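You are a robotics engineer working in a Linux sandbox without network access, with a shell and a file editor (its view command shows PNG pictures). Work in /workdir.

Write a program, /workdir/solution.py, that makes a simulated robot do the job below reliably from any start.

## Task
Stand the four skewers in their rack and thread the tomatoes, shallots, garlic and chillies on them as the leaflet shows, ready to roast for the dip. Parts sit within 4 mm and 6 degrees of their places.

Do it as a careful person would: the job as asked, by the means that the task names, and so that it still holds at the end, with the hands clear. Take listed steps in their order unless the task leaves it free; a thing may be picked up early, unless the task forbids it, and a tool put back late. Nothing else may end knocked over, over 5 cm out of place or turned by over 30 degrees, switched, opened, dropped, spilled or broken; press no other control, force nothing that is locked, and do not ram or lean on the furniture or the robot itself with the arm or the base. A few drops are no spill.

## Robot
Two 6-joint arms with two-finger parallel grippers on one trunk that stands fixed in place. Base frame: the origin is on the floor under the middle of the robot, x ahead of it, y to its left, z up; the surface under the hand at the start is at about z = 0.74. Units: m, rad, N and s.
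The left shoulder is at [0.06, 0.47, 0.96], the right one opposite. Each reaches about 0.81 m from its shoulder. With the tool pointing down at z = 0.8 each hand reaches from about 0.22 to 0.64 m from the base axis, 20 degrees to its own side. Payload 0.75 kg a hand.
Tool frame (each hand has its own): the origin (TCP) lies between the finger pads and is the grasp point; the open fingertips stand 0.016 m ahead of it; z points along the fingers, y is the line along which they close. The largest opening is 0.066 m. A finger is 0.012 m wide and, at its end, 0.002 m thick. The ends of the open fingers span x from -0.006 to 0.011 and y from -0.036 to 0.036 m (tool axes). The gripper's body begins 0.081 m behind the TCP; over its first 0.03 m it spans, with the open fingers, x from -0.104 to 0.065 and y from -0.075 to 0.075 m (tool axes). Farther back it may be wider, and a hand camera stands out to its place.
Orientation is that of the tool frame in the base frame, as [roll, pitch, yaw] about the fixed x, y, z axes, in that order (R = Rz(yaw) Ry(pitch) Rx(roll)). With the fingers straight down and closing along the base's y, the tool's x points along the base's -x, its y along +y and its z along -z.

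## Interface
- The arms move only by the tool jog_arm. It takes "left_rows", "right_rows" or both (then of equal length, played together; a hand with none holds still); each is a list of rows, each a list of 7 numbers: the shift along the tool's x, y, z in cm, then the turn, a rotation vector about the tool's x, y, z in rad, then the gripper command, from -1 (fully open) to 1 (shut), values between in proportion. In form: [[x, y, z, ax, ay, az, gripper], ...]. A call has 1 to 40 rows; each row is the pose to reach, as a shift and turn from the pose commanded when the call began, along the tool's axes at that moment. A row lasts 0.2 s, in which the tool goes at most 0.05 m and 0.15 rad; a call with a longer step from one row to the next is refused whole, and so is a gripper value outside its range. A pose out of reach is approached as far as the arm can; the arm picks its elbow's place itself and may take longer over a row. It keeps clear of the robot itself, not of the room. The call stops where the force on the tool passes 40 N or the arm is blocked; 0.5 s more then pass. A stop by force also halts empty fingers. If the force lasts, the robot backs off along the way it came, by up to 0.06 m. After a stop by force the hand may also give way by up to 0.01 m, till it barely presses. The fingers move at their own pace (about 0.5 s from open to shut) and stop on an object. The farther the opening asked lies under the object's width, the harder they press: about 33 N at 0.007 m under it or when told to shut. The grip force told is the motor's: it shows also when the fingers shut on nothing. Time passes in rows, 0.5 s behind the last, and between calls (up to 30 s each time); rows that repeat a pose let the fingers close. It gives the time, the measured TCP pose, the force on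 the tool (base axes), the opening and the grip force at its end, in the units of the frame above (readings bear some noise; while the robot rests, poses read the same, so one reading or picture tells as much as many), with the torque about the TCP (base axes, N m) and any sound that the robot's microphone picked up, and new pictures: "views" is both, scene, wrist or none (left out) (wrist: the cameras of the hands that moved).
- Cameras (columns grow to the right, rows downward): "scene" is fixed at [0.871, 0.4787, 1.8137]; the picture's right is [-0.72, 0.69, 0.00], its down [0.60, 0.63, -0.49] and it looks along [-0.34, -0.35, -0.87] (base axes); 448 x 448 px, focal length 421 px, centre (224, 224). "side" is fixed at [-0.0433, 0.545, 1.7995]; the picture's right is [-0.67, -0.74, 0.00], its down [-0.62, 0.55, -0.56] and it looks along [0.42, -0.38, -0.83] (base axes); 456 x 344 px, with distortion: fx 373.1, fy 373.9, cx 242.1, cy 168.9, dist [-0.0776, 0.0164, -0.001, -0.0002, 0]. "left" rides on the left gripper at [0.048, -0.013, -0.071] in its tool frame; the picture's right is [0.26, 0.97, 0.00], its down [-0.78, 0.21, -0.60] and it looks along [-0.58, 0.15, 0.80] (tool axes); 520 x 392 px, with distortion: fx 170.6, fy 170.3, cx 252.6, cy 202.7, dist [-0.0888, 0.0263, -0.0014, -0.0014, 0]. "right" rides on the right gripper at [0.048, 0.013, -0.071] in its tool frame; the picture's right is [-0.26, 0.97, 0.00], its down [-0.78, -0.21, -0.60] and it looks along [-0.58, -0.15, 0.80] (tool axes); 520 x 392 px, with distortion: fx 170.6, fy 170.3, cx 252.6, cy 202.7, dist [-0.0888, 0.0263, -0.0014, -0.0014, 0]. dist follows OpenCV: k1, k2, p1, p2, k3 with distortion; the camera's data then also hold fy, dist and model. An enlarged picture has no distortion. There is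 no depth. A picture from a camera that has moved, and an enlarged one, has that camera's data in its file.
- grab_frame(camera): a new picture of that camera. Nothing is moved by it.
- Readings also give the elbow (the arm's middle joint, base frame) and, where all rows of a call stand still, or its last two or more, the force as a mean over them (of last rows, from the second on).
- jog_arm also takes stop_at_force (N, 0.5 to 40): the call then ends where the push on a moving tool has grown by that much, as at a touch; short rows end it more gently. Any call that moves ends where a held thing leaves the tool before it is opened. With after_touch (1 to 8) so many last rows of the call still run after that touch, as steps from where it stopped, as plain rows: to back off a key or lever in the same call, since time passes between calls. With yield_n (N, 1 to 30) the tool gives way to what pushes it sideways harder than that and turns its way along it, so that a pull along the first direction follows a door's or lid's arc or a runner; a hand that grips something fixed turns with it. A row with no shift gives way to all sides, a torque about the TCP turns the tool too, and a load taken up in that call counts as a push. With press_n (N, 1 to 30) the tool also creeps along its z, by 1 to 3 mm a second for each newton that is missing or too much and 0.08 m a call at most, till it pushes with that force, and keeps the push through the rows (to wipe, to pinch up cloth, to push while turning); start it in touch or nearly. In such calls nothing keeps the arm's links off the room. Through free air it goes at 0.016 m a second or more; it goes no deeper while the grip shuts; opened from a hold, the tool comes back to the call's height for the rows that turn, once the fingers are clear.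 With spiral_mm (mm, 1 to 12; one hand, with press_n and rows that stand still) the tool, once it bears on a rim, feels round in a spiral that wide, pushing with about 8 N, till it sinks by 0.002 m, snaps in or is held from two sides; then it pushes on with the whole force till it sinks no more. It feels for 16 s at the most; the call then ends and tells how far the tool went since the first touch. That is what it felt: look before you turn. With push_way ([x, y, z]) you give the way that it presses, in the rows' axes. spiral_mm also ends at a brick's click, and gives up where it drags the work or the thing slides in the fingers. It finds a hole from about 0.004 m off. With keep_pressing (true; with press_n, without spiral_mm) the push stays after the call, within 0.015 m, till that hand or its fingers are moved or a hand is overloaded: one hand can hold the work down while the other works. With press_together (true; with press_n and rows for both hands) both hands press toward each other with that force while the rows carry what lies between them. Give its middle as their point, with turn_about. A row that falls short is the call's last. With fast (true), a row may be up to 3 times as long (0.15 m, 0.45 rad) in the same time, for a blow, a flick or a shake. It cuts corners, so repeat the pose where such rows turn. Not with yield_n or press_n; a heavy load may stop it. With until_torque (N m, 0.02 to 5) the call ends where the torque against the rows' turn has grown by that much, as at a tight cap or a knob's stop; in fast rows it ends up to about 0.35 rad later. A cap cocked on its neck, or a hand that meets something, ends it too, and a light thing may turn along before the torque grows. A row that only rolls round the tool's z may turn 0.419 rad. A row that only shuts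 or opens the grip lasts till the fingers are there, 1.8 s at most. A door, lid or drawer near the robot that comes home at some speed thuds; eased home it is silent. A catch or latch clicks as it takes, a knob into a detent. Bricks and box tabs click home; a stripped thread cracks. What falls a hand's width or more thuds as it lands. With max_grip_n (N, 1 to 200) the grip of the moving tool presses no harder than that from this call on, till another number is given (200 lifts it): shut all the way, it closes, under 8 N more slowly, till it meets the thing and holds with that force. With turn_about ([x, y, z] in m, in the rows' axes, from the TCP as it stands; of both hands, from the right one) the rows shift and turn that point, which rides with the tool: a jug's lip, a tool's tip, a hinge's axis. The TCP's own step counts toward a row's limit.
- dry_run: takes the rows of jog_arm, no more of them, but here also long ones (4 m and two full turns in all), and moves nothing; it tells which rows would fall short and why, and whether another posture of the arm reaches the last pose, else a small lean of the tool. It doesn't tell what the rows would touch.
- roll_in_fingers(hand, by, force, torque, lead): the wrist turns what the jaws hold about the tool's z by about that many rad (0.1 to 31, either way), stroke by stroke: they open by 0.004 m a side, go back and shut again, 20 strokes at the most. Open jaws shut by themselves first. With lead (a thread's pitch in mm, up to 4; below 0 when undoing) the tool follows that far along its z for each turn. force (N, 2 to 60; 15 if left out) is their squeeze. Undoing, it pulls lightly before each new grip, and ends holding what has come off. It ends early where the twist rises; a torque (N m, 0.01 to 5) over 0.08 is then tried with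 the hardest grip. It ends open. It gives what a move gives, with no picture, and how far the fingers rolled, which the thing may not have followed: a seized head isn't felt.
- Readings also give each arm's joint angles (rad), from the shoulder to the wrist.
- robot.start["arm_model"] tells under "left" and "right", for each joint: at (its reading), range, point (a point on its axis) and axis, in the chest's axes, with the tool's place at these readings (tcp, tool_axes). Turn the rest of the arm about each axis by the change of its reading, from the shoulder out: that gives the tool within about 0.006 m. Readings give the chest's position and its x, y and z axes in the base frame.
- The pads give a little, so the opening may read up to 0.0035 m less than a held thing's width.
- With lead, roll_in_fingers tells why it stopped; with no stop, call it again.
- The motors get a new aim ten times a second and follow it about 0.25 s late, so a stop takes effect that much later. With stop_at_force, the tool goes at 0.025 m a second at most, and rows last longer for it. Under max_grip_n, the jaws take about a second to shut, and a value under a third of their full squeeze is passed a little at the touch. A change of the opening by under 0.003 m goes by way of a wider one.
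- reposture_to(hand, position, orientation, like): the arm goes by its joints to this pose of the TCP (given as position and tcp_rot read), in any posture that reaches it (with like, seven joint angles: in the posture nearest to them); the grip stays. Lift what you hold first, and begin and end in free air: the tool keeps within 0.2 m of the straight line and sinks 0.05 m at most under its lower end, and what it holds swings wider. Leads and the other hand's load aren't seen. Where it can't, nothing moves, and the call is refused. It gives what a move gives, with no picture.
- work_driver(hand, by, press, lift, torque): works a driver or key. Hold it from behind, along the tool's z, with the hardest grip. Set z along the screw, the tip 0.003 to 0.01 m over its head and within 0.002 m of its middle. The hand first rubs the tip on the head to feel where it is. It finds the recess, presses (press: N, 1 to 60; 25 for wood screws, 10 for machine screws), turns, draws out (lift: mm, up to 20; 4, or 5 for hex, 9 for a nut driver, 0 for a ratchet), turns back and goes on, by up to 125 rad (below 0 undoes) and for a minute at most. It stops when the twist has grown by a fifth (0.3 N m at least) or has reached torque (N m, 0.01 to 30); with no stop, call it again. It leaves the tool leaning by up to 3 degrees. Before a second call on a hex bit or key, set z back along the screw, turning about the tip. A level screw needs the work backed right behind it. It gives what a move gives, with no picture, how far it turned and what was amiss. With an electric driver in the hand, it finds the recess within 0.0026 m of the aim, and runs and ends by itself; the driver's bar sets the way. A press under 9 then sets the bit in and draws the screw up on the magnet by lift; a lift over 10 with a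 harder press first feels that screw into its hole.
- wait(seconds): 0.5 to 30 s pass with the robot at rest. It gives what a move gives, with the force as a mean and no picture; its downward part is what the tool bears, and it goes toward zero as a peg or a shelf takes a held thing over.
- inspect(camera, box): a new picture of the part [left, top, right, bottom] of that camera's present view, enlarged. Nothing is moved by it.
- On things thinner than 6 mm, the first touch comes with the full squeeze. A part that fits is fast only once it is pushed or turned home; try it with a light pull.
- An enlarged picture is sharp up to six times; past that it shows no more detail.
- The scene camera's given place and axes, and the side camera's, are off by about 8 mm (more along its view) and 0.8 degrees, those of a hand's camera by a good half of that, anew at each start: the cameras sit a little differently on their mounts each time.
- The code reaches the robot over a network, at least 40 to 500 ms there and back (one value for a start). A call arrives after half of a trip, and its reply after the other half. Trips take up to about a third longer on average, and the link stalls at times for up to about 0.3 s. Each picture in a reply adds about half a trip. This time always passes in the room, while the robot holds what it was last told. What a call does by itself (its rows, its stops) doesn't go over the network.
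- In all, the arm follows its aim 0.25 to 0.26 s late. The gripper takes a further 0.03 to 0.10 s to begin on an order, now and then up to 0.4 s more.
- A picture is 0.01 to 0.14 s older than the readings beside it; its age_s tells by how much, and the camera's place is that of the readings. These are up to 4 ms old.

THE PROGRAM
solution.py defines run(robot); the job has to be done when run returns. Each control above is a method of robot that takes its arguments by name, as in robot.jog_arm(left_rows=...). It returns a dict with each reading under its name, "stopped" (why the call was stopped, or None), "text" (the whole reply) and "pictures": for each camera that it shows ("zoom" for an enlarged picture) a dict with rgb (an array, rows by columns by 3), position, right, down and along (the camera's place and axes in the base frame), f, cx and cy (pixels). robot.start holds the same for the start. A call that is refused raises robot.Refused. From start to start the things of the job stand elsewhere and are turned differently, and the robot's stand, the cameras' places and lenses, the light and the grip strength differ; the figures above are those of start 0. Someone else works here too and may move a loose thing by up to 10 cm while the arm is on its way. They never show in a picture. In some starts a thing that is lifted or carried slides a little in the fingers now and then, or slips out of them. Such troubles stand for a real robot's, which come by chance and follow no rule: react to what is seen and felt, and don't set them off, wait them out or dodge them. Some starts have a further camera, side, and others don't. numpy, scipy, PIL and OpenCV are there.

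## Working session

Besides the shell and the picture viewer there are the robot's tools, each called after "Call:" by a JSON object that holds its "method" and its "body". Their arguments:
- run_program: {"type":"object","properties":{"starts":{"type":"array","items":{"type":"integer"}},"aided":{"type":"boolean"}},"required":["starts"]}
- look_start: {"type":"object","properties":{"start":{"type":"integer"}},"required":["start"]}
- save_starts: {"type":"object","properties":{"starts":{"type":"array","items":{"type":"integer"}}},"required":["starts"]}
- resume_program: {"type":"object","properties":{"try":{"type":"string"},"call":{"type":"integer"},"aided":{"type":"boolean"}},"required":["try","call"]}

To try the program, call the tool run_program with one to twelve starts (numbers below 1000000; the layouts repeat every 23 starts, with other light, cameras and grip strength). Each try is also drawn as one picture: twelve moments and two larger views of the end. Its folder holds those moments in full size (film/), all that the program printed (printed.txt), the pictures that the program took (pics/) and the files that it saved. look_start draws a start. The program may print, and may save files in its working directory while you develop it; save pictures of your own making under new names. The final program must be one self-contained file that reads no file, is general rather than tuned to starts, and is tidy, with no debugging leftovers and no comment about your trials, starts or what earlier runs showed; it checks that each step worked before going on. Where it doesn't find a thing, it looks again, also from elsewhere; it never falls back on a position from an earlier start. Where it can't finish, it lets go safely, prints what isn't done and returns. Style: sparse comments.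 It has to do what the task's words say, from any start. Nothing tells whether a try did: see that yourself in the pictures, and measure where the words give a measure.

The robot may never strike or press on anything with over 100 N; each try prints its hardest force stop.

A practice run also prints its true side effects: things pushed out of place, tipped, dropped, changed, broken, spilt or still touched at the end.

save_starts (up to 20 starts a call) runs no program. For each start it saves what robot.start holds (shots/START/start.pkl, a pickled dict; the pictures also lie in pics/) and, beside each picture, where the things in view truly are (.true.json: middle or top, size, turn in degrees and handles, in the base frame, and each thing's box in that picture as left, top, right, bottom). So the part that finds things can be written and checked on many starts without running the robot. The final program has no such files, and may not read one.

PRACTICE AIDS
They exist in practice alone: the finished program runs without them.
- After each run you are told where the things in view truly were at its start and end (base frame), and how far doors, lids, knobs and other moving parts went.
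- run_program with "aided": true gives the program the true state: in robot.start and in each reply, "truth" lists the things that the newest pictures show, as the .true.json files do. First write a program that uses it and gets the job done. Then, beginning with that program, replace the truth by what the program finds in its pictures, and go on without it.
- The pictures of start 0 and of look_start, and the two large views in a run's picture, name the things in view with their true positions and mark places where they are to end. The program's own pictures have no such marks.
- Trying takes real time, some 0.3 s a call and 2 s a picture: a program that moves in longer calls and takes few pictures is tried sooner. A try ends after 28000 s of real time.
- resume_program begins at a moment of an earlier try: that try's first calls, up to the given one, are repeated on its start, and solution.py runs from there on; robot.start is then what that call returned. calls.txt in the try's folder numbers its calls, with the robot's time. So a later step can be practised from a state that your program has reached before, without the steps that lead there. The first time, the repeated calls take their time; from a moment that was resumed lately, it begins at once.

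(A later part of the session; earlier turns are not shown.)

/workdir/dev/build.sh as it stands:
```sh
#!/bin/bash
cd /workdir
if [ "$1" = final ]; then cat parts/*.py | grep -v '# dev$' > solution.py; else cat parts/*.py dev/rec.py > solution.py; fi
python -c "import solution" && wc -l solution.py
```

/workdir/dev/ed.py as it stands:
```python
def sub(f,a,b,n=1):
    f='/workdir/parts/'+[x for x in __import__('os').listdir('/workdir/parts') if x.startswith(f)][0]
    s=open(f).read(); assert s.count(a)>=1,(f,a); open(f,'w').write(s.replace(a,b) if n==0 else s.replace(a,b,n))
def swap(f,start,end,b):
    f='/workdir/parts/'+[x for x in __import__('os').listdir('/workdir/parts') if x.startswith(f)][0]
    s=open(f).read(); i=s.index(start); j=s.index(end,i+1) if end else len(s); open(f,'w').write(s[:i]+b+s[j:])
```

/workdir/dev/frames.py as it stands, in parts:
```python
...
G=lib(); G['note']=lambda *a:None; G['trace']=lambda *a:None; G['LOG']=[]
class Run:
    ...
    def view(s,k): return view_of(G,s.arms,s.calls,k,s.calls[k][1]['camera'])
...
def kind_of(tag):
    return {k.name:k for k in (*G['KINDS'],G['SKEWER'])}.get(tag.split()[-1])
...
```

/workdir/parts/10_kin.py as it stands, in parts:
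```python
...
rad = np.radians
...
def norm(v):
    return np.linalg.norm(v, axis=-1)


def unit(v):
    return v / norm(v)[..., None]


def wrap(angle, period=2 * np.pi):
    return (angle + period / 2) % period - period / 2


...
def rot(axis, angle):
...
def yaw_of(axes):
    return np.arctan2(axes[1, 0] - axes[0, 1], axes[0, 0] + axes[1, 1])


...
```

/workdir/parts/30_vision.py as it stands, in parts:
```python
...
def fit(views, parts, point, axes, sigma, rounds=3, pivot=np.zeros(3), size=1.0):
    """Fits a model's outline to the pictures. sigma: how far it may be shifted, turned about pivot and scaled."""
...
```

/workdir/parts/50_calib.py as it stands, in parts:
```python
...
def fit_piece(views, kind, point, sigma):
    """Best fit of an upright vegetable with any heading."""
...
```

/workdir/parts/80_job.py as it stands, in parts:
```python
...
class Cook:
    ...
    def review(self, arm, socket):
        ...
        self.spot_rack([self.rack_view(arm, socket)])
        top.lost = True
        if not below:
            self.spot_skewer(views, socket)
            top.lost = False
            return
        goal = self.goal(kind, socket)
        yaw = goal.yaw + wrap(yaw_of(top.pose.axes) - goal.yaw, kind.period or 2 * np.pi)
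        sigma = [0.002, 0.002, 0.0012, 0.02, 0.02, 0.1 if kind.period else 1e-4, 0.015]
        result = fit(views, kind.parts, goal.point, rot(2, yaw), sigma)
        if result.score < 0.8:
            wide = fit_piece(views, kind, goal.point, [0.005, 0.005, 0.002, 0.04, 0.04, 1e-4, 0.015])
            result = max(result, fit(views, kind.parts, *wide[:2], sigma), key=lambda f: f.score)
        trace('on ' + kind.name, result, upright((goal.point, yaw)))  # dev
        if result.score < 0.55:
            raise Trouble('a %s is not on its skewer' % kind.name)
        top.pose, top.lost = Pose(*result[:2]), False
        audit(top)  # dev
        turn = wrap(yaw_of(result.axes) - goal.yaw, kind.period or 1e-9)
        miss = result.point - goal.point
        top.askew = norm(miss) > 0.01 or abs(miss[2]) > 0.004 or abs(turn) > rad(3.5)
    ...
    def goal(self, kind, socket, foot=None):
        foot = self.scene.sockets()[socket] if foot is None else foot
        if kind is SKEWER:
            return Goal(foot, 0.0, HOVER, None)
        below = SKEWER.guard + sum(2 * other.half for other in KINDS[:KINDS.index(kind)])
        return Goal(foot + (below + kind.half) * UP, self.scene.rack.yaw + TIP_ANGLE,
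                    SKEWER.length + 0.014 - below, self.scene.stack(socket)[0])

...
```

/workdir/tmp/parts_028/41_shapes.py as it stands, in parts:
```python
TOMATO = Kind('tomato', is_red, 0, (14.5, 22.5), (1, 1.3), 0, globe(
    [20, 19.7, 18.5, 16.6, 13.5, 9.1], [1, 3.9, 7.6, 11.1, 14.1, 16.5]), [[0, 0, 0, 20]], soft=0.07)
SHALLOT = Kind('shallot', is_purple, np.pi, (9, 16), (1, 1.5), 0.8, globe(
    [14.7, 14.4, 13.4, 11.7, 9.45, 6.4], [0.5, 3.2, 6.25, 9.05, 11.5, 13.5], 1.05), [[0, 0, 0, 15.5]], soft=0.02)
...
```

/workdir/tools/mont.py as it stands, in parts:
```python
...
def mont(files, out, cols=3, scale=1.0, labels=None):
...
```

```bash
cd /workdir && cat > tmp/t41.py <<'E'
import sys; sys.path.insert(0,'/workdir/dev')
from frames import *
globals().update({k:v for k,v in G.items() if k not in ('lib','load')})
rows=[]
for d in sys.argv[1:]:
    r=Run(d)
    for t in r.traces:
        if t[1]!='on shallot': continue
        k=t[0]-1; v=r.view(k)
        truth=next(c[2]['truth'] for c in r.calls[t[0]::-1] if isinstance(c[2],dict) and c[2].get('truth'))
        ts=[x for x in truth if 'shallot' in x['name'] and norm(np.array(x['centre'])-t[2].point)<0.02]
        if not ts or t[2].score<0.8: continue
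        ty=rad(ts[0]['yaw']); row=[np.degrees(wrap(yaw_of(t[3].axes)-ty,np.pi))]
        for off in (0,rad(8)):
          for sy,rounds,ss in ((0.1,3,0.015),(0.3,3,0.015),(0.3,6,0.015),(0.6,6,0.015)):
            f=fit([v],SHALLOT.parts,t[3].point,rot(2,off)@t[3].axes,[0.002,0.002,0.0012,0.02,0.02,sy,ss],rounds)
            row.append(np.degrees(wrap(yaw_of(f.axes)-ty,np.pi)))
        row.append(np.degrees(np.arccos(-unit(t[2].point-v.point)[2])))
        rows.append(row)
rows=np.array(rows); np.set_printoptions(precision=1)
small=np.abs(rows[:,0])<4.5
print(small.sum(),'mean',rows[small].mean(0),'\nsd',rows[small].std(0),'\nmax',np.abs(rows[small]).max(0))
print(rows[~small])
E
time python tmp/t41.py 029_start4 029_start16 029_start17 029_start18 028_start11 028_start12 028_start13 028_start14 028_start15 022_start26 022_start30 022_start38 022_start39 022_start19 022_start23 2>&1 | tail -32
```

```text
84 mean [-0.8 -0.5 -0.6 -0.4 -0.3  1.8  0.5 -0.  -0.2  5.3] 
sd [1.4 0.9 1.1 1.1 1.1 1.  1.1 1.1 1.1 5.5] 
max [ 3.8  2.7  3.8  4.5  4.5  5.6  5.   4.7  4.7 23.4]
[[ -6.9  -3.4  -2.7  -2.5  -2.5  -1.5  -2.   -2.3  -2.4   2.5]
 [-28.6 -11.8  -3.9  -0.8   0.3  -8.3  -3.3  -0.4   0.5   2.1]
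 [-11.8  -4.1  -2.4  -1.2  -1.   -1.8  -1.4  -0.8  -0.8   2.1]
 [-30.9 -14.6  -5.   -1.5  -0.4 -10.9  -4.5  -0.8  -0.2   2. ]
 [-14.8  -5.9  -3.5  -2.1  -1.8  -3.2  -2.2  -1.8  -1.6   2.4]
 [ -5.8  -2.8  -1.9  -1.6  -1.7   2.1  -0.2  -1.6  -1.8   2.2]
 [-30.   -8.3  -3.3  -1.7  -1.3  -5.6  -2.6  -1.5  -1.1   2.3]
 [ -8.9  -2.7  -1.3  -0.8  -0.6  -0.6  -0.5  -0.4  -0.4   2.7]
 [-27.6 -14.2 -10.5  -3.5  -2.8  -9.3 -12.6  -3.1  -2.7  13.6]
 [-14.2  -6.9  -4.2  -2.3  -2.   -3.   -2.1  -1.9  -1.8   7.9]
 [ -7.1  -2.6  -1.5  -0.8  -0.6  -0.1  -0.4  -0.3  -0.2   7.8]
 [-29.3  -9.8  -4.3  -2.2  -1.7  -5.6  -3.   -1.9  -1.6   2.1]
 [-10.3  -3.2  -1.7  -0.5  -0.3  -0.7  -0.4  -0.2  -0.2   1.6]
 [-27.1  -9.9  -4.8  -1.7  -0.7  -7.7  -3.7  -1.   -0.4   1.9]
 [-10.4  -3.3  -2.3  -1.3  -1.   -1.5  -1.3  -0.9  -0.8   1.9]
 [ -8.8  -3.3  -1.5  -0.5  -0.3  -0.3  -0.2  -0.2  -0.2   8.6]
 [  5.1   1.    0.1  -0.4  -0.5   3.1   1.4   0.   -0.3   2.2]
 [-13.3  -4.5  -2.7  -2.   -1.6  -2.5  -1.9  -1.5  -1.6   7.5]
 [ -4.9  -1.4  -0.7  -0.4  -0.3   0.6   0.1  -0.1  -0.2   2. ]
 [-28.8  -9.7  -4.   -1.1  -0.5  -5.7  -3.   -0.7  -0.2   2.6]
 [ -9.8  -2.8  -1.3  -1.1  -1.   -1.1  -0.9  -0.9  -0.9   8.5]
 [ -9.1  -1.8  -0.5   0.    0.2   0.    0.2   0.3   0.3   2.1]
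 [  4.5   1.4   0.3   1.4   1.3   3.8   0.9   1.6   1.3   2.1]
 [ -8.2  -2.5  -1.3  -0.4  -0.3  -0.2  -0.1  -0.2  -0.2   1.6]
 [  7.4   2.1   1.    0.7   0.5   4.1   2.    1.1   0.7   2.4]]
real	0m33.568s
user	0m31.874s
sys	0m0.609s
```

```bash
cd /workdir && cat > tmp/t42.py <<'E'
import sys; sys.path.insert(0,'/workdir/dev')
from frames import *
globals().update({k:v for k,v in G.items() if k not in ('lib','load')})
rows=[]
for d in sys.argv[1:]:
    r=Run(d)
    for t in r.traces:
        if t[1]!='spot shallot' or 'spot' not in r.calls[t[0]][1]['_by'] or t[2].axes[2,2]<0.99: continue
        v=r.view(t[0])
        truth=next(c[2]['truth'] for c in r.calls[t[0]::-1] if isinstance(c[2],dict) and c[2].get('truth'))
        ts=[x for x in truth if 'shallot' in x['name'] and norm(np.array(x['centre'])-t[2].point)<0.02]
        if not ts or t[2].score<0.8 or ts[0]['tilt']>3: continue
        ty=rad(ts[0]['yaw']); row=[np.degrees(wrap(yaw_of(t[2].axes)-ty,np.pi))]
        loose=[0.0007,0.01,0.01]
        first=fit_piece([v],SHALLOT,t[2].point+[0.002,-0.001,0],[0.003,0.003,*loose,1e-4,0.015])
        for sy,rounds in ((0.1,3),(0.3,3),(0.3,6)):
            f=fit([v],SHALLOT.parts,*first[:2],[0.001,0.001,*loose,sy,0.015],rounds)
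            row.append(np.degrees(wrap(yaw_of(f.axes)-ty,np.pi)))
        row.append(np.degrees(np.arccos(-unit(t[2].point-v.point)[2])))
        rows.append(row)
rows=np.array(rows); np.set_printoptions(precision=1)
print(len(rows),'mean',rows.mean(0),'\nsd',rows.std(0),'\nmax',np.abs(rows).max(0))
print(rows[np.abs(rows[:,:4]).max(1)>2.6])
E
time python tmp/t42.py 029_start4 029_start16 029_start17 029_start18 028_start11 028_start12 028_start13 028_start14 028_start15 022_start26 022_start30 022_start38 022_start39 022_start19 022_start23 022_start24 022_start27 022_start28 022_start37 2>&1 | tail -22
```

```text
113 mean [-0.5 -0.4 -0.4 -0.4  6.9] 
sd [1.1 1.1 1.1 1.  5.6] 
max [ 3.1  3.   3.1  3.2 25.2]
[[ 2.8  2.7  2.5  2.4  8.1]
 [-1.3 -2.7 -2.2 -1.6  1.8]
 [-3.1 -3.  -3.1 -3.2  1.8]]
real	0m20.143s
user	0m19.259s
sys	0m0.627s
```

```bash
cd /workdir && cat > tmp/edit22.py <<'E'
import sys; sys.path.insert(0,'/workdir/dev')
from ed import *
sub('80', """        sigma = [0.002, 0.002, 0.0012, 0.02, 0.02, 0.1 if kind.period else 1e-4, 0.015]
        result = fit(views, kind.parts, goal.point, rot(2, yaw), sigma)
""", """        sigma = [0.002, 0.002, 0.0012, 0.02, 0.02, {TOMATO: 1e-4, SHALLOT: 0.3}.get(kind, 0.1), 0.015]
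        result = fit(views, kind.parts, goal.point, rot(2, yaw), sigma, 5)
""")
sub('80', "fit(views, kind.parts, *wide[:2], sigma), key=", "fit(views, kind.parts, *wide[:2], sigma, 5), key=")
E
python tmp/edit22.py; cat > tmp/t43.py <<'E'
import sys; sys.path.insert(0,'/workdir/dev')
from frames import *
globals().update({k:v for k,v in G.items() if k not in ('lib','load')})
out={}
for d in sys.argv[1:]:
    r=Run(d)
    for t in r.traces:
        if not t[1].startswith('on '): continue
        kind=kind_of(t[1]); v=r.view(t[0]-1)
        f=fit([v],kind.parts,*t[3],[0.002,0.002,0.0012,0.02,0.02,{TOMATO:1e-4,SHALLOT:0.3}.get(kind,0.1),0.015],5)
        out.setdefault(kind.name,[]).append([f.score-t[2].score,1000*norm(f.point-t[2].point),1000*(f.point-t[3].point)[2],np.degrees(wrap(yaw_of(f.axes)-yaw_of(t[2].axes))),np.degrees(wrap(yaw_of(f.axes)-yaw_of(t[3].axes)))])
np.set_printoptions(precision=2)
for k,v in out.items(): v=np.array(v); print(k,len(v),'min',v.min(0),'max',v.max(0),'n>3.5',(abs(v[:,-1])>3.5).sum())
E
python tmp/t43.py 024_start40 024_start41 024_start42 024_start46 024_start47 024_start48 024_start49 024_start50 024_start51 024_start52 024_start53 024_start54 2>&1 | tail
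```

```text
tomato 48 min [-0.01  0.   -0.02 -0.   -0.  ] max [0.01 0.02 0.47 0.   0.  ] n>3.5 0
shallot 50 min [-0.01  0.    0.16 -1.58 -7.34] max [0.02 0.07 0.69 1.22 3.76] n>3.5 4
garlic 49 min [-0.01  0.    0.19 -0.01 -1.12] max [0.   0.   0.72 0.02 3.73] n>3.5 1
chilli 98 min [-0.34  0.    0.07 -0.23 -1.74] max [0.02 3.85 1.36 2.16 2.06] n>3.5 0
```

```bash
cd /workdir && dev/build.sh final && python dev/lint.py | grep -E "long|undefined|shadows"; grep -nE "note\(|trace\(|audit\(|LOG|TEXT|truth|open\(" solution.py; cp solution.py tmp/final_030.py; rm -rf tmp/parts_030; cp -r parts tmp/parts_030
```

```text
2387 solution.py
undefined {'guard', 'disc'}
```

Call:
{"method": "run_program", "body": {"starts": [20,21,22,55,56,57,58,59,60,61,62,63]}}

```text
start 20: the program ran to its end; ended at 1370 s after 846 calls; force stops 0; side effects: none; picture: runs/030_start20/film.png
truly, at the start (base frame, m): skewer rack middle [0.501, 0.092, 0.756], turned 0.0 degrees; skewer middle [0.568, -0.069, 0.826], turned -89.0 degrees; skewer middle [0.569, -0.129, 0.826], turned -89.0 degrees; skewer middle [0.571, -0.189, 0.826], turned -89.0 degrees; skewer middle [0.572, -0.249, 0.826], turned -89.0 degrees; small tomato middle [0.303, 0.155, 0.756], turned -73.0 degrees; small tomato middle [0.499, 0.64, 0.756], turned 41.0 degrees; small tomato middle [0.645, 0.502, 0.761], turned -104.0 degrees; small tomato middle [0.653, 0.294, 0.756], turned 152.0 degrees; shallot middle [0.323, 0.573, 0.753], turned 73.0 degrees; shallot middle [0.603, 0.583, 0.758], turned 21.0 degrees; shallot middle [0.721, 0.34, 0.753], turned -134.0 degrees; shallot middle [0.551, 0.215, 0.753], turned 29.0 degrees; garlic clove middle [0.478, 0.543, 0.753], turned 137.0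 degrees; garlic clove middle [0.429, 0.185, 0.748], turned 105.0 degrees; garlic clove middle [0.608, 0.658, 0.748], turned 66.0 degrees
truly, at the end (base frame, m): skewer rack middle [0.454, 0.057, 0.756], turned 6.0 degrees; skewer middle [0.559, 0.069, 0.829], turned -157.0 degrees; skewer middle [0.489, 0.061, 0.829], turned -104.0 degrees; skewer middle [0.42, 0.053, 0.829], turned -33.0 degrees; skewer middle [0.35, 0.046, 0.829], turned -92.0 degrees; small tomato middle [0.42, 0.053, 0.815], turned -113.0 degrees; small tomato middle [0.351, 0.046, 0.815], turned -39.0 degrees; small tomato middle [0.49, 0.06, 0.815], turned -144.0 degrees; small tomato middle [0.56, 0.068, 0.815], turned 42.0 degrees; shallot middle [0.419, 0.053, 0.845], turned -104.0 degrees; shallot middle [0.558, 0.068, 0.845], turned 80.0 degrees; shallot middle [0.351, 0.046, 0.845], turned -104.0 degrees; shallot middle [0.49, 0.061, 0.845], turned 77.0 degrees; garlic clove middle [0.35, 0.046, 0.867], turned -104.0 degrees; garlic clove middle [0.42, 0.053, 0.867], turned -105.0 degrees; garlic clove middle [0.489, 0.06, 0.867], turned -105.0 degrees
All four skewers are threaded.

start 21: the program ran to its end; ended at 1350 s after 830 calls; force stops 0; side effects: none; picture: runs/030_start21/film.png
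truly, at the start (base frame, m): skewer rack middle [0.495, 0.078, 0.756], turned -32.0 degrees; skewer middle [0.464, -0.212, 0.826], turned -83.0 degrees; skewer middle [0.472, -0.271, 0.826], turned -83.0 degrees; skewer middle [0.479, -0.331, 0.826], turned -83.0 degrees; skewer middle [0.487, -0.39, 0.826], turned -83.0 degrees; small tomato middle [0.469, 0.584, 0.756], turned 145.0 degrees; small tomato middle [0.521, 0.334, 0.761], turned 168.0 degrees; small tomato middle [0.522, 0.465, 0.761], turned 80.0 degrees; small tomato middle [0.7, 0.325, 0.756], turned -66.0 degrees; shallot middle [0.312, 0.115, 0.753], turned -117.0 degrees; shallot middle [0.322, 0.514, 0.754], turned 164.0 degrees; shallot middle [0.295, 0.171, 0.753], turned -165.0 degrees; shallot middle [0.34, 0.31, 0.758], turned -19.0 degrees; garlic clove middle [0.403, 0.287, 0.753], turned 134.0 degrees; garlic clove middle [0.292, 0.461, 0.753], turned -166.0 degrees; garlic clove middle [0.507, 0.225, 0.748], turned 142.0 degrees
truly, at the end (base frame, m): skewer rack middle [0.376, 0.025, 0.756], turned -2.0 degrees; skewer middle [0.481, 0.021, 0.829], turned -33.0 degrees; skewer middle [0.411, 0.024, 0.829], turned -41.0 degrees; skewer middle [0.341, 0.027, 0.829], turned -45.0 degrees; skewer middle [0.271, 0.029, 0.829], turned -83.0 degrees; small tomato middle [0.341, 0.028, 0.815], turned 94.0 degrees; small tomato middle [0.411, 0.024, 0.815], turned -43.0 degrees; small tomato middle [0.272, 0.029, 0.815], turned -49.0 degrees; small tomato middle [0.481, 0.021, 0.815], turned -166.0 degrees; shallot middle [0.341, 0.027, 0.845], turned 65.0 degrees; shallot middle [0.272, 0.029, 0.845], turned 68.0 degrees; shallot middle [0.481, 0.021, 0.845], turned -112.0 degrees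; shallot middle [0.41, 0.023, 0.845], turned 68.0 degrees; garlic clove middle [0.271, 0.03, 0.867], turned -112.0 degrees; garlic clove middle [0.411, 0.025, 0.867], turned -113.0 degrees; garlic clove middle [0.341, 0.027, 0.867], turned -113.0 degrees
All four skewers are threaded.

start 22: the program ran to its end; ended at 1191 s after 762 calls; force stops 1, the hardest at 40 N; side effects: none; picture: runs/030_start22/film.png
truly, at the start (base frame, m): skewer rack middle [0.539, -0.035, 0.756], turned -176.0 degrees; skewer middle [0.52, -0.181, 0.826], turned -90.0 degrees; skewer middle [0.521, -0.241, 0.826], turned -90.0 degrees; skewer middle [0.521, -0.301, 0.826], turned -90.0 degrees; skewer middle [0.521, -0.361, 0.826], turned -90.0 degrees; small tomato middle [0.518, 0.195, 0.756], turned 175.0 degrees; small tomato middle [0.577, 0.35, 0.761], turned 32.0 degrees; small tomato middle [0.433, 0.383, 0.761], turned -37.0 degrees; small tomato middle [0.658, 0.41, 0.756], turned 26.0 degrees; shallot middle [0.545, 0.108, 0.753], turned 48.0 degrees; shallot middle [0.292, 0.12, 0.753], turned 80.0 degrees; shallot middle [0.479, 0.586, 0.753], turned -126.0 degrees; shallot middle [0.605, 0.472, 0.758], turned -20.0 degrees; garlic clove middle [0.301, 0.554, 0.748], turned -66.0 degrees; garlic clove middle [0.668, 0.12, 0.748], turned -42.0 degrees; garlic clove middle [0.485, 0.122, 0.748], turned 28.0 degrees
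truly, at the end (base frame, m): skewer rack middle [0.401, -0.01, 0.756], turned -161.0 degrees; skewer middle [0.434, 0.002, 0.829], turned -38.0 degrees; skewer middle [0.368, -0.02, 0.829], turned 8.0 degrees; skewer middle [0.501, 0.024, 0.829], turned 141.0 degrees; skewer middle [0.302, -0.043, 0.829], turned -88.0 degrees; small tomato middle [0.368, -0.021, 0.815], turned -55.0 degrees; small tomato middle [0.434, 0.002, 0.815], turned -158.0 degrees; small tomato middle [0.303, -0.043, 0.815], turned -37.0 degrees; small tomato middle [0.501, 0.023, 0.815], turned -54.0 degrees; shallot middle [0.434, 0.001, 0.845], turned 89.0 degrees; shallot middle [0.303, -0.044, 0.845], turned -92.0 degrees; shallot middle [0.368, -0.021, 0.845], turned -91.0 degrees; shallot middle [0.502, 0.024, 0.845], turned -94.0 degrees; garlic clove middle [0.368, -0.021, 0.867], turned -93.0 degrees; garlic clove middle [0.502, 0.024, 0.867], turned -91.0 degrees; garlic clove middle [0.302, -0.044, 0.867], turned -92.0 degrees
All four skewers are threaded.

start 55: the program ran to its end; ended at 1325 s after 835 calls; force stops 0; side effects: none; picture: runs/030_start55/film.png
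truly, at the start (base frame, m): skewer rack middle [0.488, 0.022, 0.756], turned -88.0 degrees; skewer middle [0.527, -0.18, 0.826], turned -90.0 degrees; skewer middle [0.527, -0.24, 0.826], turned -90.0 degrees; skewer middle [0.527, -0.3, 0.826], turned -90.0 degrees; skewer middle [0.527, -0.36, 0.826], turned -90.0 degrees; small tomato middle [0.566, 0.575, 0.756], turned 88.0 degrees; small tomato middle [0.384, 0.169, 0.756], turned 95.0 degrees; small tomato middle [0.403, 0.367, 0.761], turned 41.0 degrees; small tomato middle [0.493, 0.334, 0.761], turned -171.0 degrees; shallot middle [0.435, 0.543, 0.753], turned -92.0 degrees; shallot middle [0.704, 0.418, 0.753], turned -33.0 degrees; shallot middle [0.684, 0.319, 0.753], turned 88.0 degrees; shallot middle [0.607, 0.142, 0.753], turned -54.0 degrees; garlic clove middle [0.566, 0.286, 0.753], turned -141.0 degrees; garlic clove middle [0.342, 0.096, 0.748], turned 147.0 degrees; garlic clove middle [0.331, 0.529, 0.748], turned -15.0 degrees
truly, at the end (base frame, m): skewer rack middle [0.42, 0.039, 0.756], turned -108.0 degrees; skewer middle [0.386, -0.06, 0.829], turned -96.0 degrees; skewer middle [0.409, 0.006, 0.829], turned -100.0 degrees; skewer middle [0.431, 0.072, 0.829], turned -79.0 degrees; skewer middle [0.453, 0.139, 0.829], turned -160.0 degrees; small tomato middle [0.432, 0.073, 0.815], turned 27.0 degrees; small tomato middle [0.387, -0.059, 0.815], turned 105.0 degrees; small tomato middle [0.453, 0.138, 0.815], turned -119.0 degrees; small tomato middle [0.408, 0.006, 0.815], turned 118.0 degrees; shallot middle [0.432, 0.072, 0.845], turned -37.0 degrees; shallot middle [0.409, 0.006, 0.845], turned -39.0 degrees; shallot middle [0.452, 0.139, 0.845], turned -39.0 degrees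; shallot middle [0.387, -0.06, 0.845], turned -38.0 degrees; garlic clove middle [0.387, -0.061, 0.867], turned -40.0 degrees; garlic clove middle [0.431, 0.073, 0.867], turned -39.0 degrees; garlic clove middle [0.409, 0.006, 0.867], turned -40.0 degrees
All four skewers are threaded.

start 56: the program ran to its end; ended at 1609 s after 975 calls; force stops 0; side effects: none; picture: runs/030_start56/film.png
truly, at the start (base frame, m): skewer rack middle [0.612, 0.042, 0.756], turned -177.0 degrees; skewer middle [0.631, -0.219, 0.826], turned -95.0 degrees; skewer middle [0.626, -0.278, 0.826], turned -95.0 degrees; skewer middle [0.62, -0.338, 0.826], turned -95.0 degrees; skewer middle [0.615, -0.398, 0.826], turned -95.0 degrees; small tomato middle [0.514, 0.297, 0.761], turned -59.0 degrees; small tomato middle [0.408, 0.421, 0.761], turned -67.0 degrees; small tomato middle [0.676, 0.154, 0.756], turned -139.0 degrees; small tomato middle [0.57, 0.161, 0.756], turned -66.0 degrees; shallot middle [0.416, 0.022, 0.753], turned 123.0 degrees; shallot middle [0.433, 0.142, 0.753], turned -4.0 degrees; shallot middle [0.507, 0.167, 0.753], turned -169.0 degrees; shallot middle [0.527, 0.433, 0.758], turned 79.0 degrees; garlic clove middle [0.61, 0.319, 0.753], turned 52.0 degrees; garlic clove middle [0.735, 0.282, 0.748], turned -118.0 degrees; garlic clove middle [0.587, 0.498, 0.748], turned -108.0 degrees
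truly, at the end (base frame, m): skewer rack middle [0.478, 0.006, 0.756], turned -136.0 degrees; skewer middle [0.402, -0.067, 0.829], turned -94.0 degrees; skewer middle [0.453, -0.018, 0.829], turned -93.0 degrees; skewer middle [0.502, 0.031, 0.829], turned -162.0 degrees; skewer middle [0.553, 0.079, 0.829], turned -143.0 degrees; small tomato middle [0.401, -0.067, 0.815], turned -88.0 degrees; small tomato middle [0.453, -0.019, 0.815], turned -148.0 degrees; small tomato middle [0.502, 0.031, 0.815], turned -149.0 degrees; small tomato middle [0.554, 0.079, 0.815], turned -37.0 degrees; shallot middle [0.402, -0.068, 0.845], turned 113.0 degrees; shallot middle [0.503, 0.03, 0.845], turned 116.0 degrees; shallot middle [0.453, -0.019, 0.845], turned 115.0 degrees; shallot middle [0.554, 0.078, 0.845], turned -66.0 degrees; garlic clove middle [0.554, 0.079, 0.867], turned -67.0 degrees; garlic clove middle [0.402, -0.067, 0.867], turned -66.0 degrees; garlic clove middle [0.453, -0.018, 0.867], turned -67.0 degrees
All four skewers are threaded.

start 57: the program ran to its end; ended at 1250 s after 735 calls; force stops 0; side effects: none; picture: runs/030_start57/film.png
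truly, at the start (base frame, m): skewer rack middle [0.414, 0.072, 0.756], turned -85.0 degrees; skewer middle [0.497, -0.222, 0.826], turned -91.0 degrees; skewer middle [0.496, -0.282, 0.826], turned -91.0 degrees; skewer middle [0.495, -0.342, 0.826], turned -91.0 degrees; skewer middle [0.494, -0.402, 0.826], turned -91.0 degrees; small tomato middle [0.525, 0.565, 0.756], turned -37.0 degrees; small tomato middle [0.54, 0.184, 0.756], turned 127.0 degrees; small tomato middle [0.323, 0.366, 0.761], turned 24.0 degrees; small tomato middle [0.616, 0.069, 0.756], turned 80.0 degrees; shallot middle [0.388, 0.56, 0.753], turned -148.0 degrees; shallot middle [0.403, 0.344, 0.758], turned 4.0 degrees; shallot middle [0.325, 0.567, 0.753], turned -111.0 degrees; shallot middle [0.653, 0.473, 0.753], turned -57.0 degrees; garlic clove middle [0.466, 0.3, 0.753], turned 156.0 degrees; garlic clove middle [0.533, 0.431, 0.753], turned -130.0 degrees; garlic clove middle [0.287, 0.134, 0.748], turned 31.0 degrees
truly, at the end (base frame, m): skewer rack middle [0.414, 0.072, 0.756], turned -85.0 degrees; skewer middle [0.411, 0.107, 0.829], turned 20.0 degrees; skewer middle [0.417, 0.036, 0.829], turned -4.0 degrees; skewer middle [0.423, -0.033, 0.829], turned -93.0 degrees; skewer middle [0.404, 0.176, 0.829], turned -130.0 degrees; small tomato middle [0.403, 0.176, 0.815], turned -177.0 degrees; small tomato middle [0.41, 0.107, 0.815], turned 176.0 degrees; small tomato middle [0.416, 0.035, 0.815], turned -106.0 degrees; small tomato middle [0.423, -0.032, 0.815], turned 150.0 degrees; shallot middle [0.41, 0.106, 0.845], turned 165.0 degrees; shallot middle [0.404, 0.176, 0.845], turned 165.0 degrees; shallot middle [0.416, 0.036, 0.845], turned -16.0 degrees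; shallot middle [0.424, -0.033, 0.845], turned -15.0 degrees; garlic clove middle [0.416, 0.036, 0.867], turned -15.0 degrees; garlic clove middle [0.423, -0.032, 0.867], turned -16.0 degrees; garlic clove middle [0.404, 0.176, 0.867], turned -16.0 degrees
All four skewers are threaded.

start 58: the program ran to its end; ended at 1357 s after 837 calls; force stops 0; side effects: none; picture: runs/030_start58/film.png
truly, at the start (base frame, m): skewer rack middle [0.533, 0.051, 0.756], turned -91.0 degrees; skewer middle [0.575, -0.212, 0.826], turned -84.0 degrees; skewer middle [0.581, -0.271, 0.826], turned -84.0 degrees; skewer middle [0.587, -0.331, 0.826], turned -84.0 degrees; skewer middle [0.593, -0.391, 0.826], turned -84.0 degrees; small tomato middle [0.423, 0.442, 0.761], turned -115.0 degrees; small tomato middle [0.66, 0.143, 0.756], turned 82.0 degrees; small tomato middle [0.445, 0.265, 0.761], turned 21.0 degrees; small tomato middle [0.449, 0.357, 0.761], turned -145.0 degrees; shallot middle [0.316, 0.514, 0.753], turned -63.0 degrees; shallot middle [0.376, 0.054, 0.753], turned -162.0 degrees; shallot middle [0.698, 0.532, 0.753], turned 73.0 degrees; shallot middle [0.517, 0.281, 0.758], turned -20.0 degrees; garlic clove middle [0.409, 0.178, 0.748], turned -39.0 degrees; garlic clove middle [0.685, 0.199, 0.748], turned 15.0 degrees; garlic clove middle [0.349, 0.147, 0.748], turned 136.0 degrees
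truly, at the end (base frame, m): skewer rack middle [0.421, -0.015, 0.756], turned -114.0 degrees; skewer middle [0.463, 0.081, 0.829], turned -23.0 degrees; skewer middle [0.38, -0.111, 0.829], turned -76.0 degrees; skewer middle [0.407, -0.047, 0.829], turned -88.0 degrees; skewer middle [0.436, 0.017, 0.829], turned -92.0 degrees; small tomato middle [0.463, 0.081, 0.815], turned -176.0 degrees; small tomato middle [0.379, -0.111, 0.815], turned 52.0 degrees; small tomato middle [0.407, -0.048, 0.815], turned -89.0 degrees; small tomato middle [0.436, 0.017, 0.815], turned 25.0 degrees; shallot middle [0.407, -0.047, 0.845], turned -43.0 degrees; shallot middle [0.38, -0.11, 0.845], turned -43.0 degrees; shallot middle [0.436, 0.018, 0.845], turned -43.0 degrees; shallot middle [0.463, 0.081, 0.845], turned 137.0 degrees; garlic clove middle [0.408, -0.048, 0.867], turned -44.0 degrees; garlic clove middle [0.464, 0.081, 0.867], turned -42.0 degrees; garlic clove middle [0.436, 0.017, 0.867], turned -45.0 degrees
All four skewers are threaded.

start 59: the program ran to its end; ended at 1472 s after 971 calls; force stops 0; side effects: none; picture: runs/030_start59/film.png
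truly, at the start (base frame, m): skewer rack middle [0.527, 0.0, 0.756], turned -90.0 degrees; skewer middle [0.561, -0.243, 0.826], turned -92.0 degrees; skewer middle [0.559, -0.303, 0.826], turned -92.0 degrees; skewer middle [0.557, -0.363, 0.826], turned -92.0 degrees; skewer middle [0.556, -0.423, 0.826], turned -92.0 degrees; small tomato middle [0.428, 0.157, 0.756], turned 170.0 degrees; small tomato middle [0.614, 0.519, 0.756], turned 77.0 degrees; small tomato middle [0.404, -0.021, 0.756], turned 70.0 degrees; small tomato middle [0.74, 0.304, 0.756], turned -44.0 degrees; shallot middle [0.65, 0.043, 0.753], turned 141.0 degrees; shallot middle [0.32, 0.42, 0.753], turned -57.0 degrees; shallot middle [0.468, 0.523, 0.753], turned 147.0 degrees; shallot middle [0.455, 0.419, 0.758], turned -104.0 degrees; garlic clove middle [0.39, 0.045, 0.748], turned 30.0 degrees; garlic clove middle [0.621, 0.204, 0.753], turned -173.0 degrees; garlic clove middle [0.626, -0.047, 0.748], turned -108.0 degrees
truly, at the end (base frame, m): skewer rack middle [0.43, 0.019, 0.756], turned -129.0 degrees; skewer middle [0.408, -0.008, 0.829], turned -97.0 degrees; skewer middle [0.364, -0.063, 0.829], turned -85.0 degrees; skewer middle [0.451, 0.047, 0.829], turned -70.0 degrees; skewer middle [0.496, 0.101, 0.829], turned -167.0 degrees; small tomato middle [0.451, 0.047, 0.815], turned 161.0 degrees; small tomato middle [0.495, 0.101, 0.815], turned -22.0 degrees; small tomato middle [0.364, -0.063, 0.815], turned 34.0 degrees; small tomato middle [0.409, -0.009, 0.815], turned -74.0 degrees; shallot middle [0.497, 0.1, 0.845], turned 122.0 degrees; shallot middle [0.452, 0.047, 0.845], turned -58.0 degrees; shallot middle [0.409, -0.008, 0.845], turned 120.0 degrees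; shallot middle [0.365, -0.064, 0.845], turned -61.0 degrees; garlic clove middle [0.496, 0.101, 0.867], turned -61.0 degrees; garlic clove middle [0.451, 0.046, 0.867], turned -60.0 degrees; garlic clove middle [0.363, -0.063, 0.867], turned -61.0 degrees
All four skewers are threaded.

start 60: the program ran to its end; ended at 1305 s after 857 calls; force stops 0; side effects: none; picture: runs/030_start60/film.png
truly, at the start (base frame, m): skewer rack middle [0.462, -0.003, 0.756], turned -89.0 degrees; skewer middle [0.521, -0.247, 0.826], turned -89.0 degrees; skewer middle [0.523, -0.307, 0.826], turned -89.0 degrees; skewer middle [0.524, -0.367, 0.826], turned -89.0 degrees; skewer middle [0.525, -0.427, 0.826], turned -89.0 degrees; small tomato middle [0.378, 0.538, 0.756], turned -26.0 degrees; small tomato middle [0.73, 0.364, 0.756], turned -137.0 degrees; small tomato middle [0.34, 0.381, 0.761], turned 3.0 degrees; small tomato middle [0.41, 0.213, 0.761], turned 23.0 degrees; shallot middle [0.563, 0.504, 0.753], turned 91.0 degrees; shallot middle [0.347, 0.299, 0.758], turned 95.0 degrees; shallot middle [0.631, 0.027, 0.753], turned 80.0 degrees; shallot middle [0.564, 0.004, 0.753], turned 149.0 degrees; garlic clove middle [0.362, 0.116, 0.748], turned 175.0 degrees; garlic clove middle [0.491, 0.509, 0.748], turned 140.0 degrees; garlic clove middle [0.483, 0.172, 0.748], turned -5.0 degrees
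truly, at the end (base frame, m): skewer rack middle [0.404, -0.02, 0.756], turned -105.0 degrees; skewer middle [0.377, -0.122, 0.829], turned -79.0 degrees; skewer middle [0.395, -0.054, 0.829], turned -96.0 degrees; skewer middle [0.413, 0.014, 0.829], turned -102.0 degrees; skewer middle [0.431, 0.081, 0.829], turned 167.0 degrees; small tomato middle [0.377, -0.121, 0.815], turned -137.0 degrees; small tomato middle [0.394, -0.055, 0.815], turned -158.0 degrees; small tomato middle [0.413, 0.013, 0.815], turned 164.0 degrees; small tomato middle [0.43, 0.081, 0.815], turned 154.0 degrees; shallot middle [0.395, -0.054, 0.845], turned -36.0 degrees; shallot middle [0.412, 0.013, 0.845], turned -37.0 degrees; shallot middle [0.43, 0.081, 0.845], turned 145.0 degrees; shallot middle [0.376, -0.122, 0.845], turned 147.0 degrees; garlic clove middle [0.43, 0.081, 0.867], turned -34.0 degrees; garlic clove middle [0.394, -0.054, 0.867], turned -37.0 degrees; garlic clove middle [0.413, 0.014, 0.867], turned -36.0 degrees
All four skewers are threaded.

start 61: the program ran to its end; ended at 1724 s after 839 calls; force stops 0; side effects: none; picture: runs/030_start61/film.png
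truly, at the start (base frame, m): skewer rack middle [0.477, -0.011, 0.756], turned -104.0 degrees; skewer middle [0.545, -0.236, 0.826], turned -92.0 degrees; skewer middle [0.544, -0.296, 0.826], turned -92.0 degrees; skewer middle [0.542, -0.356, 0.826], turned -92.0 degrees; skewer middle [0.54, -0.416, 0.826], turned -92.0 degrees; small tomato middle [0.348, 0.075, 0.756], turned 2.0 degrees; small tomato middle [0.6, 0.359, 0.761], turned -3.0 degrees; small tomato middle [0.581, 0.418, 0.761], turned -109.0 degrees; small tomato middle [0.33, 0.5, 0.756], turned -126.0 degrees; shallot middle [0.38, 0.218, 0.758], turned -64.0 degrees; shallot middle [0.563, 0.291, 0.758], turned -58.0 degrees; shallot middle [0.675, 0.185, 0.753], turned -150.0 degrees; shallot middle [0.505, 0.308, 0.758], turned 28.0 degrees; garlic clove middle [0.54, 0.522, 0.748], turned 86.0 degrees; garlic clove middle [0.287, 0.027, 0.748], turned 114.0 degrees; garlic clove middle [0.303, 0.227, 0.753], turned 74.0 degrees
truly, at the end (base frame, m): skewer rack middle [0.391, 0.018, 0.756], turned -119.0 degrees; skewer middle [0.341, -0.074, 0.829], turned -87.0 degrees; skewer middle [0.374, -0.013, 0.829], turned 93.0 degrees; skewer middle [0.408, 0.049, 0.829], turned -83.0 degrees; skewer middle [0.442, 0.11, 0.829], turned -52.0 degrees; small tomato middle [0.374, -0.012, 0.815], turned -67.0 degrees; small tomato middle [0.408, 0.049, 0.815], turned -73.0 degrees; small tomato middle [0.34, -0.074, 0.815], turned -48.0 degrees; small tomato middle [0.442, 0.111, 0.815], turned 14.0 degrees; shallot middle [0.375, -0.013, 0.845], turned 131.0 degrees; shallot middle [0.342, -0.074, 0.845], turned -48.0 degrees; shallot middle [0.441, 0.11, 0.845], turned 132.0 degrees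; shallot middle [0.407, 0.049, 0.845], turned -50.0 degrees; garlic clove middle [0.408, 0.049, 0.867], turned -50.0 degrees; garlic clove middle [0.341, -0.073, 0.867], turned -49.0 degrees; garlic clove middle [0.442, 0.11, 0.867], turned -49.0 degrees
All four skewers are threaded.

start 62: the program ran to its end; ended at 1221 s after 853 calls; force stops 0; side effects: none; picture: runs/030_start62/film.png
truly, at the start (base frame, m): skewer rack middle [0.488, 0.135, 0.756], turned -95.0 degrees; skewer middle [0.522, -0.105, 0.826], turned -80.0 degrees; skewer middle [0.533, -0.164, 0.826], turned -80.0 degrees; skewer middle [0.543, -0.223, 0.826], turned -80.0 degrees; skewer middle [0.554, -0.282, 0.826], turned -80.0 degrees; small tomato middle [0.325, 0.447, 0.761], turned 113.0 degrees; small tomato middle [0.512, 0.641, 0.756], turned 84.0 degrees; small tomato middle [0.663, 0.463, 0.756], turned -145.0 degrees; small tomato middle [0.596, 0.279, 0.756], turned 175.0 degrees; shallot middle [0.381, 0.286, 0.753], turned 27.0 degrees; shallot middle [0.524, 0.582, 0.758], turned 59.0 degrees; shallot middle [0.621, 0.082, 0.753], turned 174.0 degrees; shallot middle [0.608, 0.146, 0.753], turned -136.0 degrees; garlic clove middle [0.3, 0.057, 0.748], turned -88.0 degrees; garlic clove middle [0.287, 0.271, 0.748], turned 16.0 degrees; garlic clove middle [0.583, 0.364, 0.753], turned 4.0 degrees
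truly, at the end (base frame, m): skewer rack middle [0.387, 0.066, 0.756], turned -119.0 degrees; skewer middle [0.438, 0.158, 0.829], turned -15.0 degrees; skewer middle [0.369, 0.035, 0.829], turned -23.0 degrees; skewer middle [0.336, -0.026, 0.829], turned -79.0 degrees; skewer middle [0.404, 0.097, 0.829], turned -78.0 degrees; small tomato middle [0.37, 0.035, 0.815], turned 44.0 degrees; small tomato middle [0.337, -0.025, 0.815], turned 24.0 degrees; small tomato middle [0.437, 0.159, 0.815], turned 156.0 degrees; small tomato middle [0.404, 0.098, 0.815], turned 105.0 degrees; shallot middle [0.369, 0.035, 0.845], turned -48.0 degrees; shallot middle [0.336, -0.026, 0.845], turned 130.0 degrees; shallot middle [0.438, 0.159, 0.845], turned 132.0 degrees; shallot middle [0.403, 0.097, 0.845], turned 132.0 degrees; garlic clove middle [0.404, 0.097, 0.867], turned -50.0 degrees; garlic clove middle [0.37, 0.036, 0.867], turned -50.0 degrees; garlic clove middle [0.438, 0.159, 0.867], turned -50.0 degrees
All four skewers are threaded.

start 63: the program ran to its end; ended at 1127 s after 778 calls; force stops 0; side effects: none; picture: runs/030_start63/film.png
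truly, at the start (base frame, m): skewer rack middle [0.442, 0.01, 0.756], turned 3.0 degrees; skewer middle [0.516, -0.146, 0.826], turned -93.0 degrees; skewer middle [0.513, -0.206, 0.826], turned -93.0 degrees; skewer middle [0.509, -0.266, 0.826], turned -93.0 degrees; skewer middle [0.506, -0.326, 0.826], turned -93.0 degrees; small tomato middle [0.767, 0.506, 0.756], turned -130.0 degrees; small tomato middle [0.362, 0.599, 0.756], turned -132.0 degrees; small tomato middle [0.584, 0.345, 0.761], turned 33.0 degrees; small tomato middle [0.581, 0.256, 0.756], turned -101.0 degrees; shallot middle [0.408, 0.41, 0.758], turned -12.0 degrees; shallot middle [0.691, 0.518, 0.753], turned 20.0 degrees; shallot middle [0.469, 0.259, 0.753], turned 173.0 degrees; shallot middle [0.507, 0.18, 0.753], turned -25.0 degrees; garlic clove middle [0.542, 0.128, 0.748], turned 14.0 degrees; garlic clove middle [0.657, 0.317, 0.748], turned -87.0 degrees; garlic clove middle [0.396, 0.513, 0.753], turned 88.0 degrees
truly, at the end (base frame, m): skewer rack middle [0.388, 0.024, 0.756], turned 21.0 degrees; skewer middle [0.29, -0.014, 0.829], turned -99.0 degrees; skewer middle [0.486, 0.061, 0.829], turned -23.0 degrees; skewer middle [0.355, 0.012, 0.829], turned 67.0 degrees; skewer middle [0.42, 0.036, 0.829], turned 34.0 degrees; small tomato middle [0.486, 0.061, 0.815], turned 121.0 degrees; small tomato middle [0.355, 0.011, 0.815], turned -112.0 degrees; small tomato middle [0.42, 0.038, 0.815], turned 103.0 degrees; small tomato middle [0.289, -0.014, 0.815], turned 150.0 degrees; shallot middle [0.421, 0.037, 0.845], turned -88.0 degrees; shallot middle [0.486, 0.061, 0.845], turned -90.0 degrees; shallot middle [0.291, -0.014, 0.845], turned 92.0 degrees;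 shallot middle [0.355, 0.013, 0.845], turned 91.0 degrees; garlic clove middle [0.42, 0.037, 0.867], turned -89.0 degrees; garlic clove middle [0.487, 0.061, 0.867], turned -90.0 degrees; garlic clove middle [0.291, -0.014, 0.867], turned -90.0 degrees
All four skewers are threaded.
```

```bash
cd /workdir; head -5 runs/030_start22/calls.txt | cut -c1-200; grep -n -i "stop\|force" runs/030_start22/calls.txt | head -5 | cut -c1-250; for s in 20 21 22 55 56 57 58 59 60 61 62 63; do echo $s $(grep -c reposture runs/030_start$s/calls.txt) $(grep reposture runs/030_start$s/calls.txt | awk '{print $1}' | tr '\n' ' '); done; cat tools/mont.py | head -20; ls runs/030_start22/pics | tail -6
```

```text
1 0.8 s reposture_to
2 1.6 s reposture_to
3 4.6 s jog_arm
4 6.7 s jog_arm
5 6.8 s grab_frame
20 2 1 2
21 2 1 2
22 3 1 2 477
55 2 1 2
56 2 1 2
57 2 1 2
58 2 1 2
59 2 1 2
60 2 1 2
61 2 1 2
62 2 1 2
63 2 1 2
import sys, cv2, numpy as np
def mont(files, out, cols=3, scale=1.0, labels=None):
    ims=[cv2.imread(f) if isinstance(f,str) else f for f in files]
    ims=[cv2.resize(i,None,fx=scale,fy=scale,interpolation=cv2.INTER_CUBIC if scale>1 else cv2.INTER_AREA) for i in ims]
    h=max(i.shape[0] for i in ims); w=max(i.shape[1] for i in ims)
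    rows=(len(ims)+cols-1)//cols
    M=np.zeros((rows*h,cols*w,3),np.uint8)
    for k,i in enumerate(ims):
        r,c=divmod(k,cols); M[r*h:r*h+i.shape[0],c*w:c*w+i.shape[1]]=i
        lab = labels[k] if labels else ('/'.join(files[k].split('/')[-3:]).replace('/pics','') if isinstance(files[k],str) else str(k))
        cv2.putText(M,lab,(c*w+3,r*h+12),0,0.4,(0,255,255),1)
    cv2.imwrite(out,M)
if __name__=='__main__':
    mont(sys.argv[4:],sys.argv[1],int(sys.argv[2]),float(sys.argv[3]))
811_zoom.json
811_zoom.png
813_zoom.json
813_zoom.png
814_zoom.json
814_zoom.png
```

View /workdir/runs/030_start22/film.png

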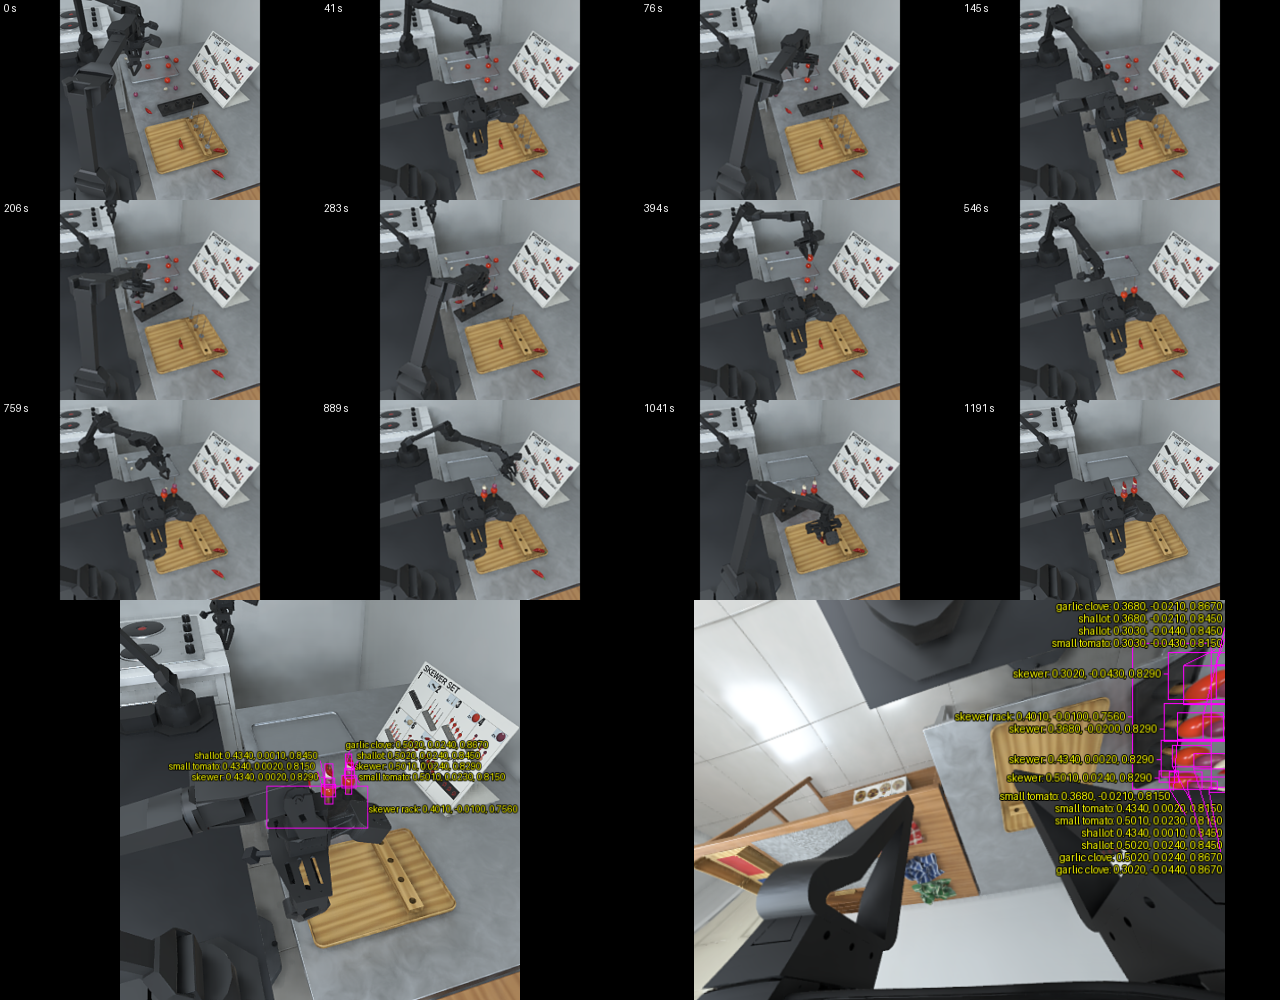

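```bash
cd /workdir && sed -n '462,492p' runs/030_start22/calls.txt | tr '\n' ';'; cat > tmp/t44.py <<'E'
import sys,glob,os; sys.path.insert(0,'/workdir/tools')
from mont import mont
def pics(d):
    calls=[l.split() for l in open(f'/workdir/runs/{d}/calls.txt')]
    ks=[(int(c[0]),c[1]) for c in calls if c[3] in('grab_frame','inspect')]
    fs=[f for f in sorted(glob.glob(f'/workdir/runs/{d}/pics/*.png'),key=lambda f:int(os.path.basename(f).split('_')[0])) if not os.path.basename(f).startswith('000')]
    if len(ks)!=len(fs): print('count',d,len(ks),len(fs))
    return [(k,t,f) for (k,t),f in zip(ks,fs)]
if __name__=='__main__':
    p=[x for x in pics('030_start22') if 462<=x[0]<=492][:12]
    mont([x[2] for x in p],'/workdir/tmp/a.png',4,0.6,['%d %s'%x[:2] for x in p])
    ds=['030_start%d'%s for s in (20,21,22,55,56,57,58,59,60,61,62,63)]
    mont([pics(d)[-3][2] for d in ds],'/workdir/tmp/b.png',4,0.7,ds)
E
python tmp/t44.py
```

```text
462 741.9 s jog_arm;463 742.0 s inspect;464 744.3 s jog_arm;465 745.3 s jog_arm;466 746.3 s jog_arm;467 747.3 s jog_arm;468 748.4 s jog_arm;469 748.5 s inspect;470 749.8 s jog_arm;471 752.0 s jog_arm;472 758.6 s jog_arm;473 758.7 s inspect;474 758.9 s inspect;475 768.0 s jog_arm;476 772.9 s jog_arm;477 773.7 s reposture_to;478 775.0 s jog_arm;479 776.0 s jog_arm;480 784.9 s jog_arm;481 787.9 s jog_arm;482 788.0 s inspect;483 790.6 s jog_arm;484 790.7 s inspect;485 791.9 s jog_arm;486 793.0 s jog_arm;487 794.0 s jog_arm;488 795.4 s jog_arm;489 796.4 s jog_arm;490 798.2 s jog_arm;491 798.4 s inspect;492 800.0 s jog_arm;
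```

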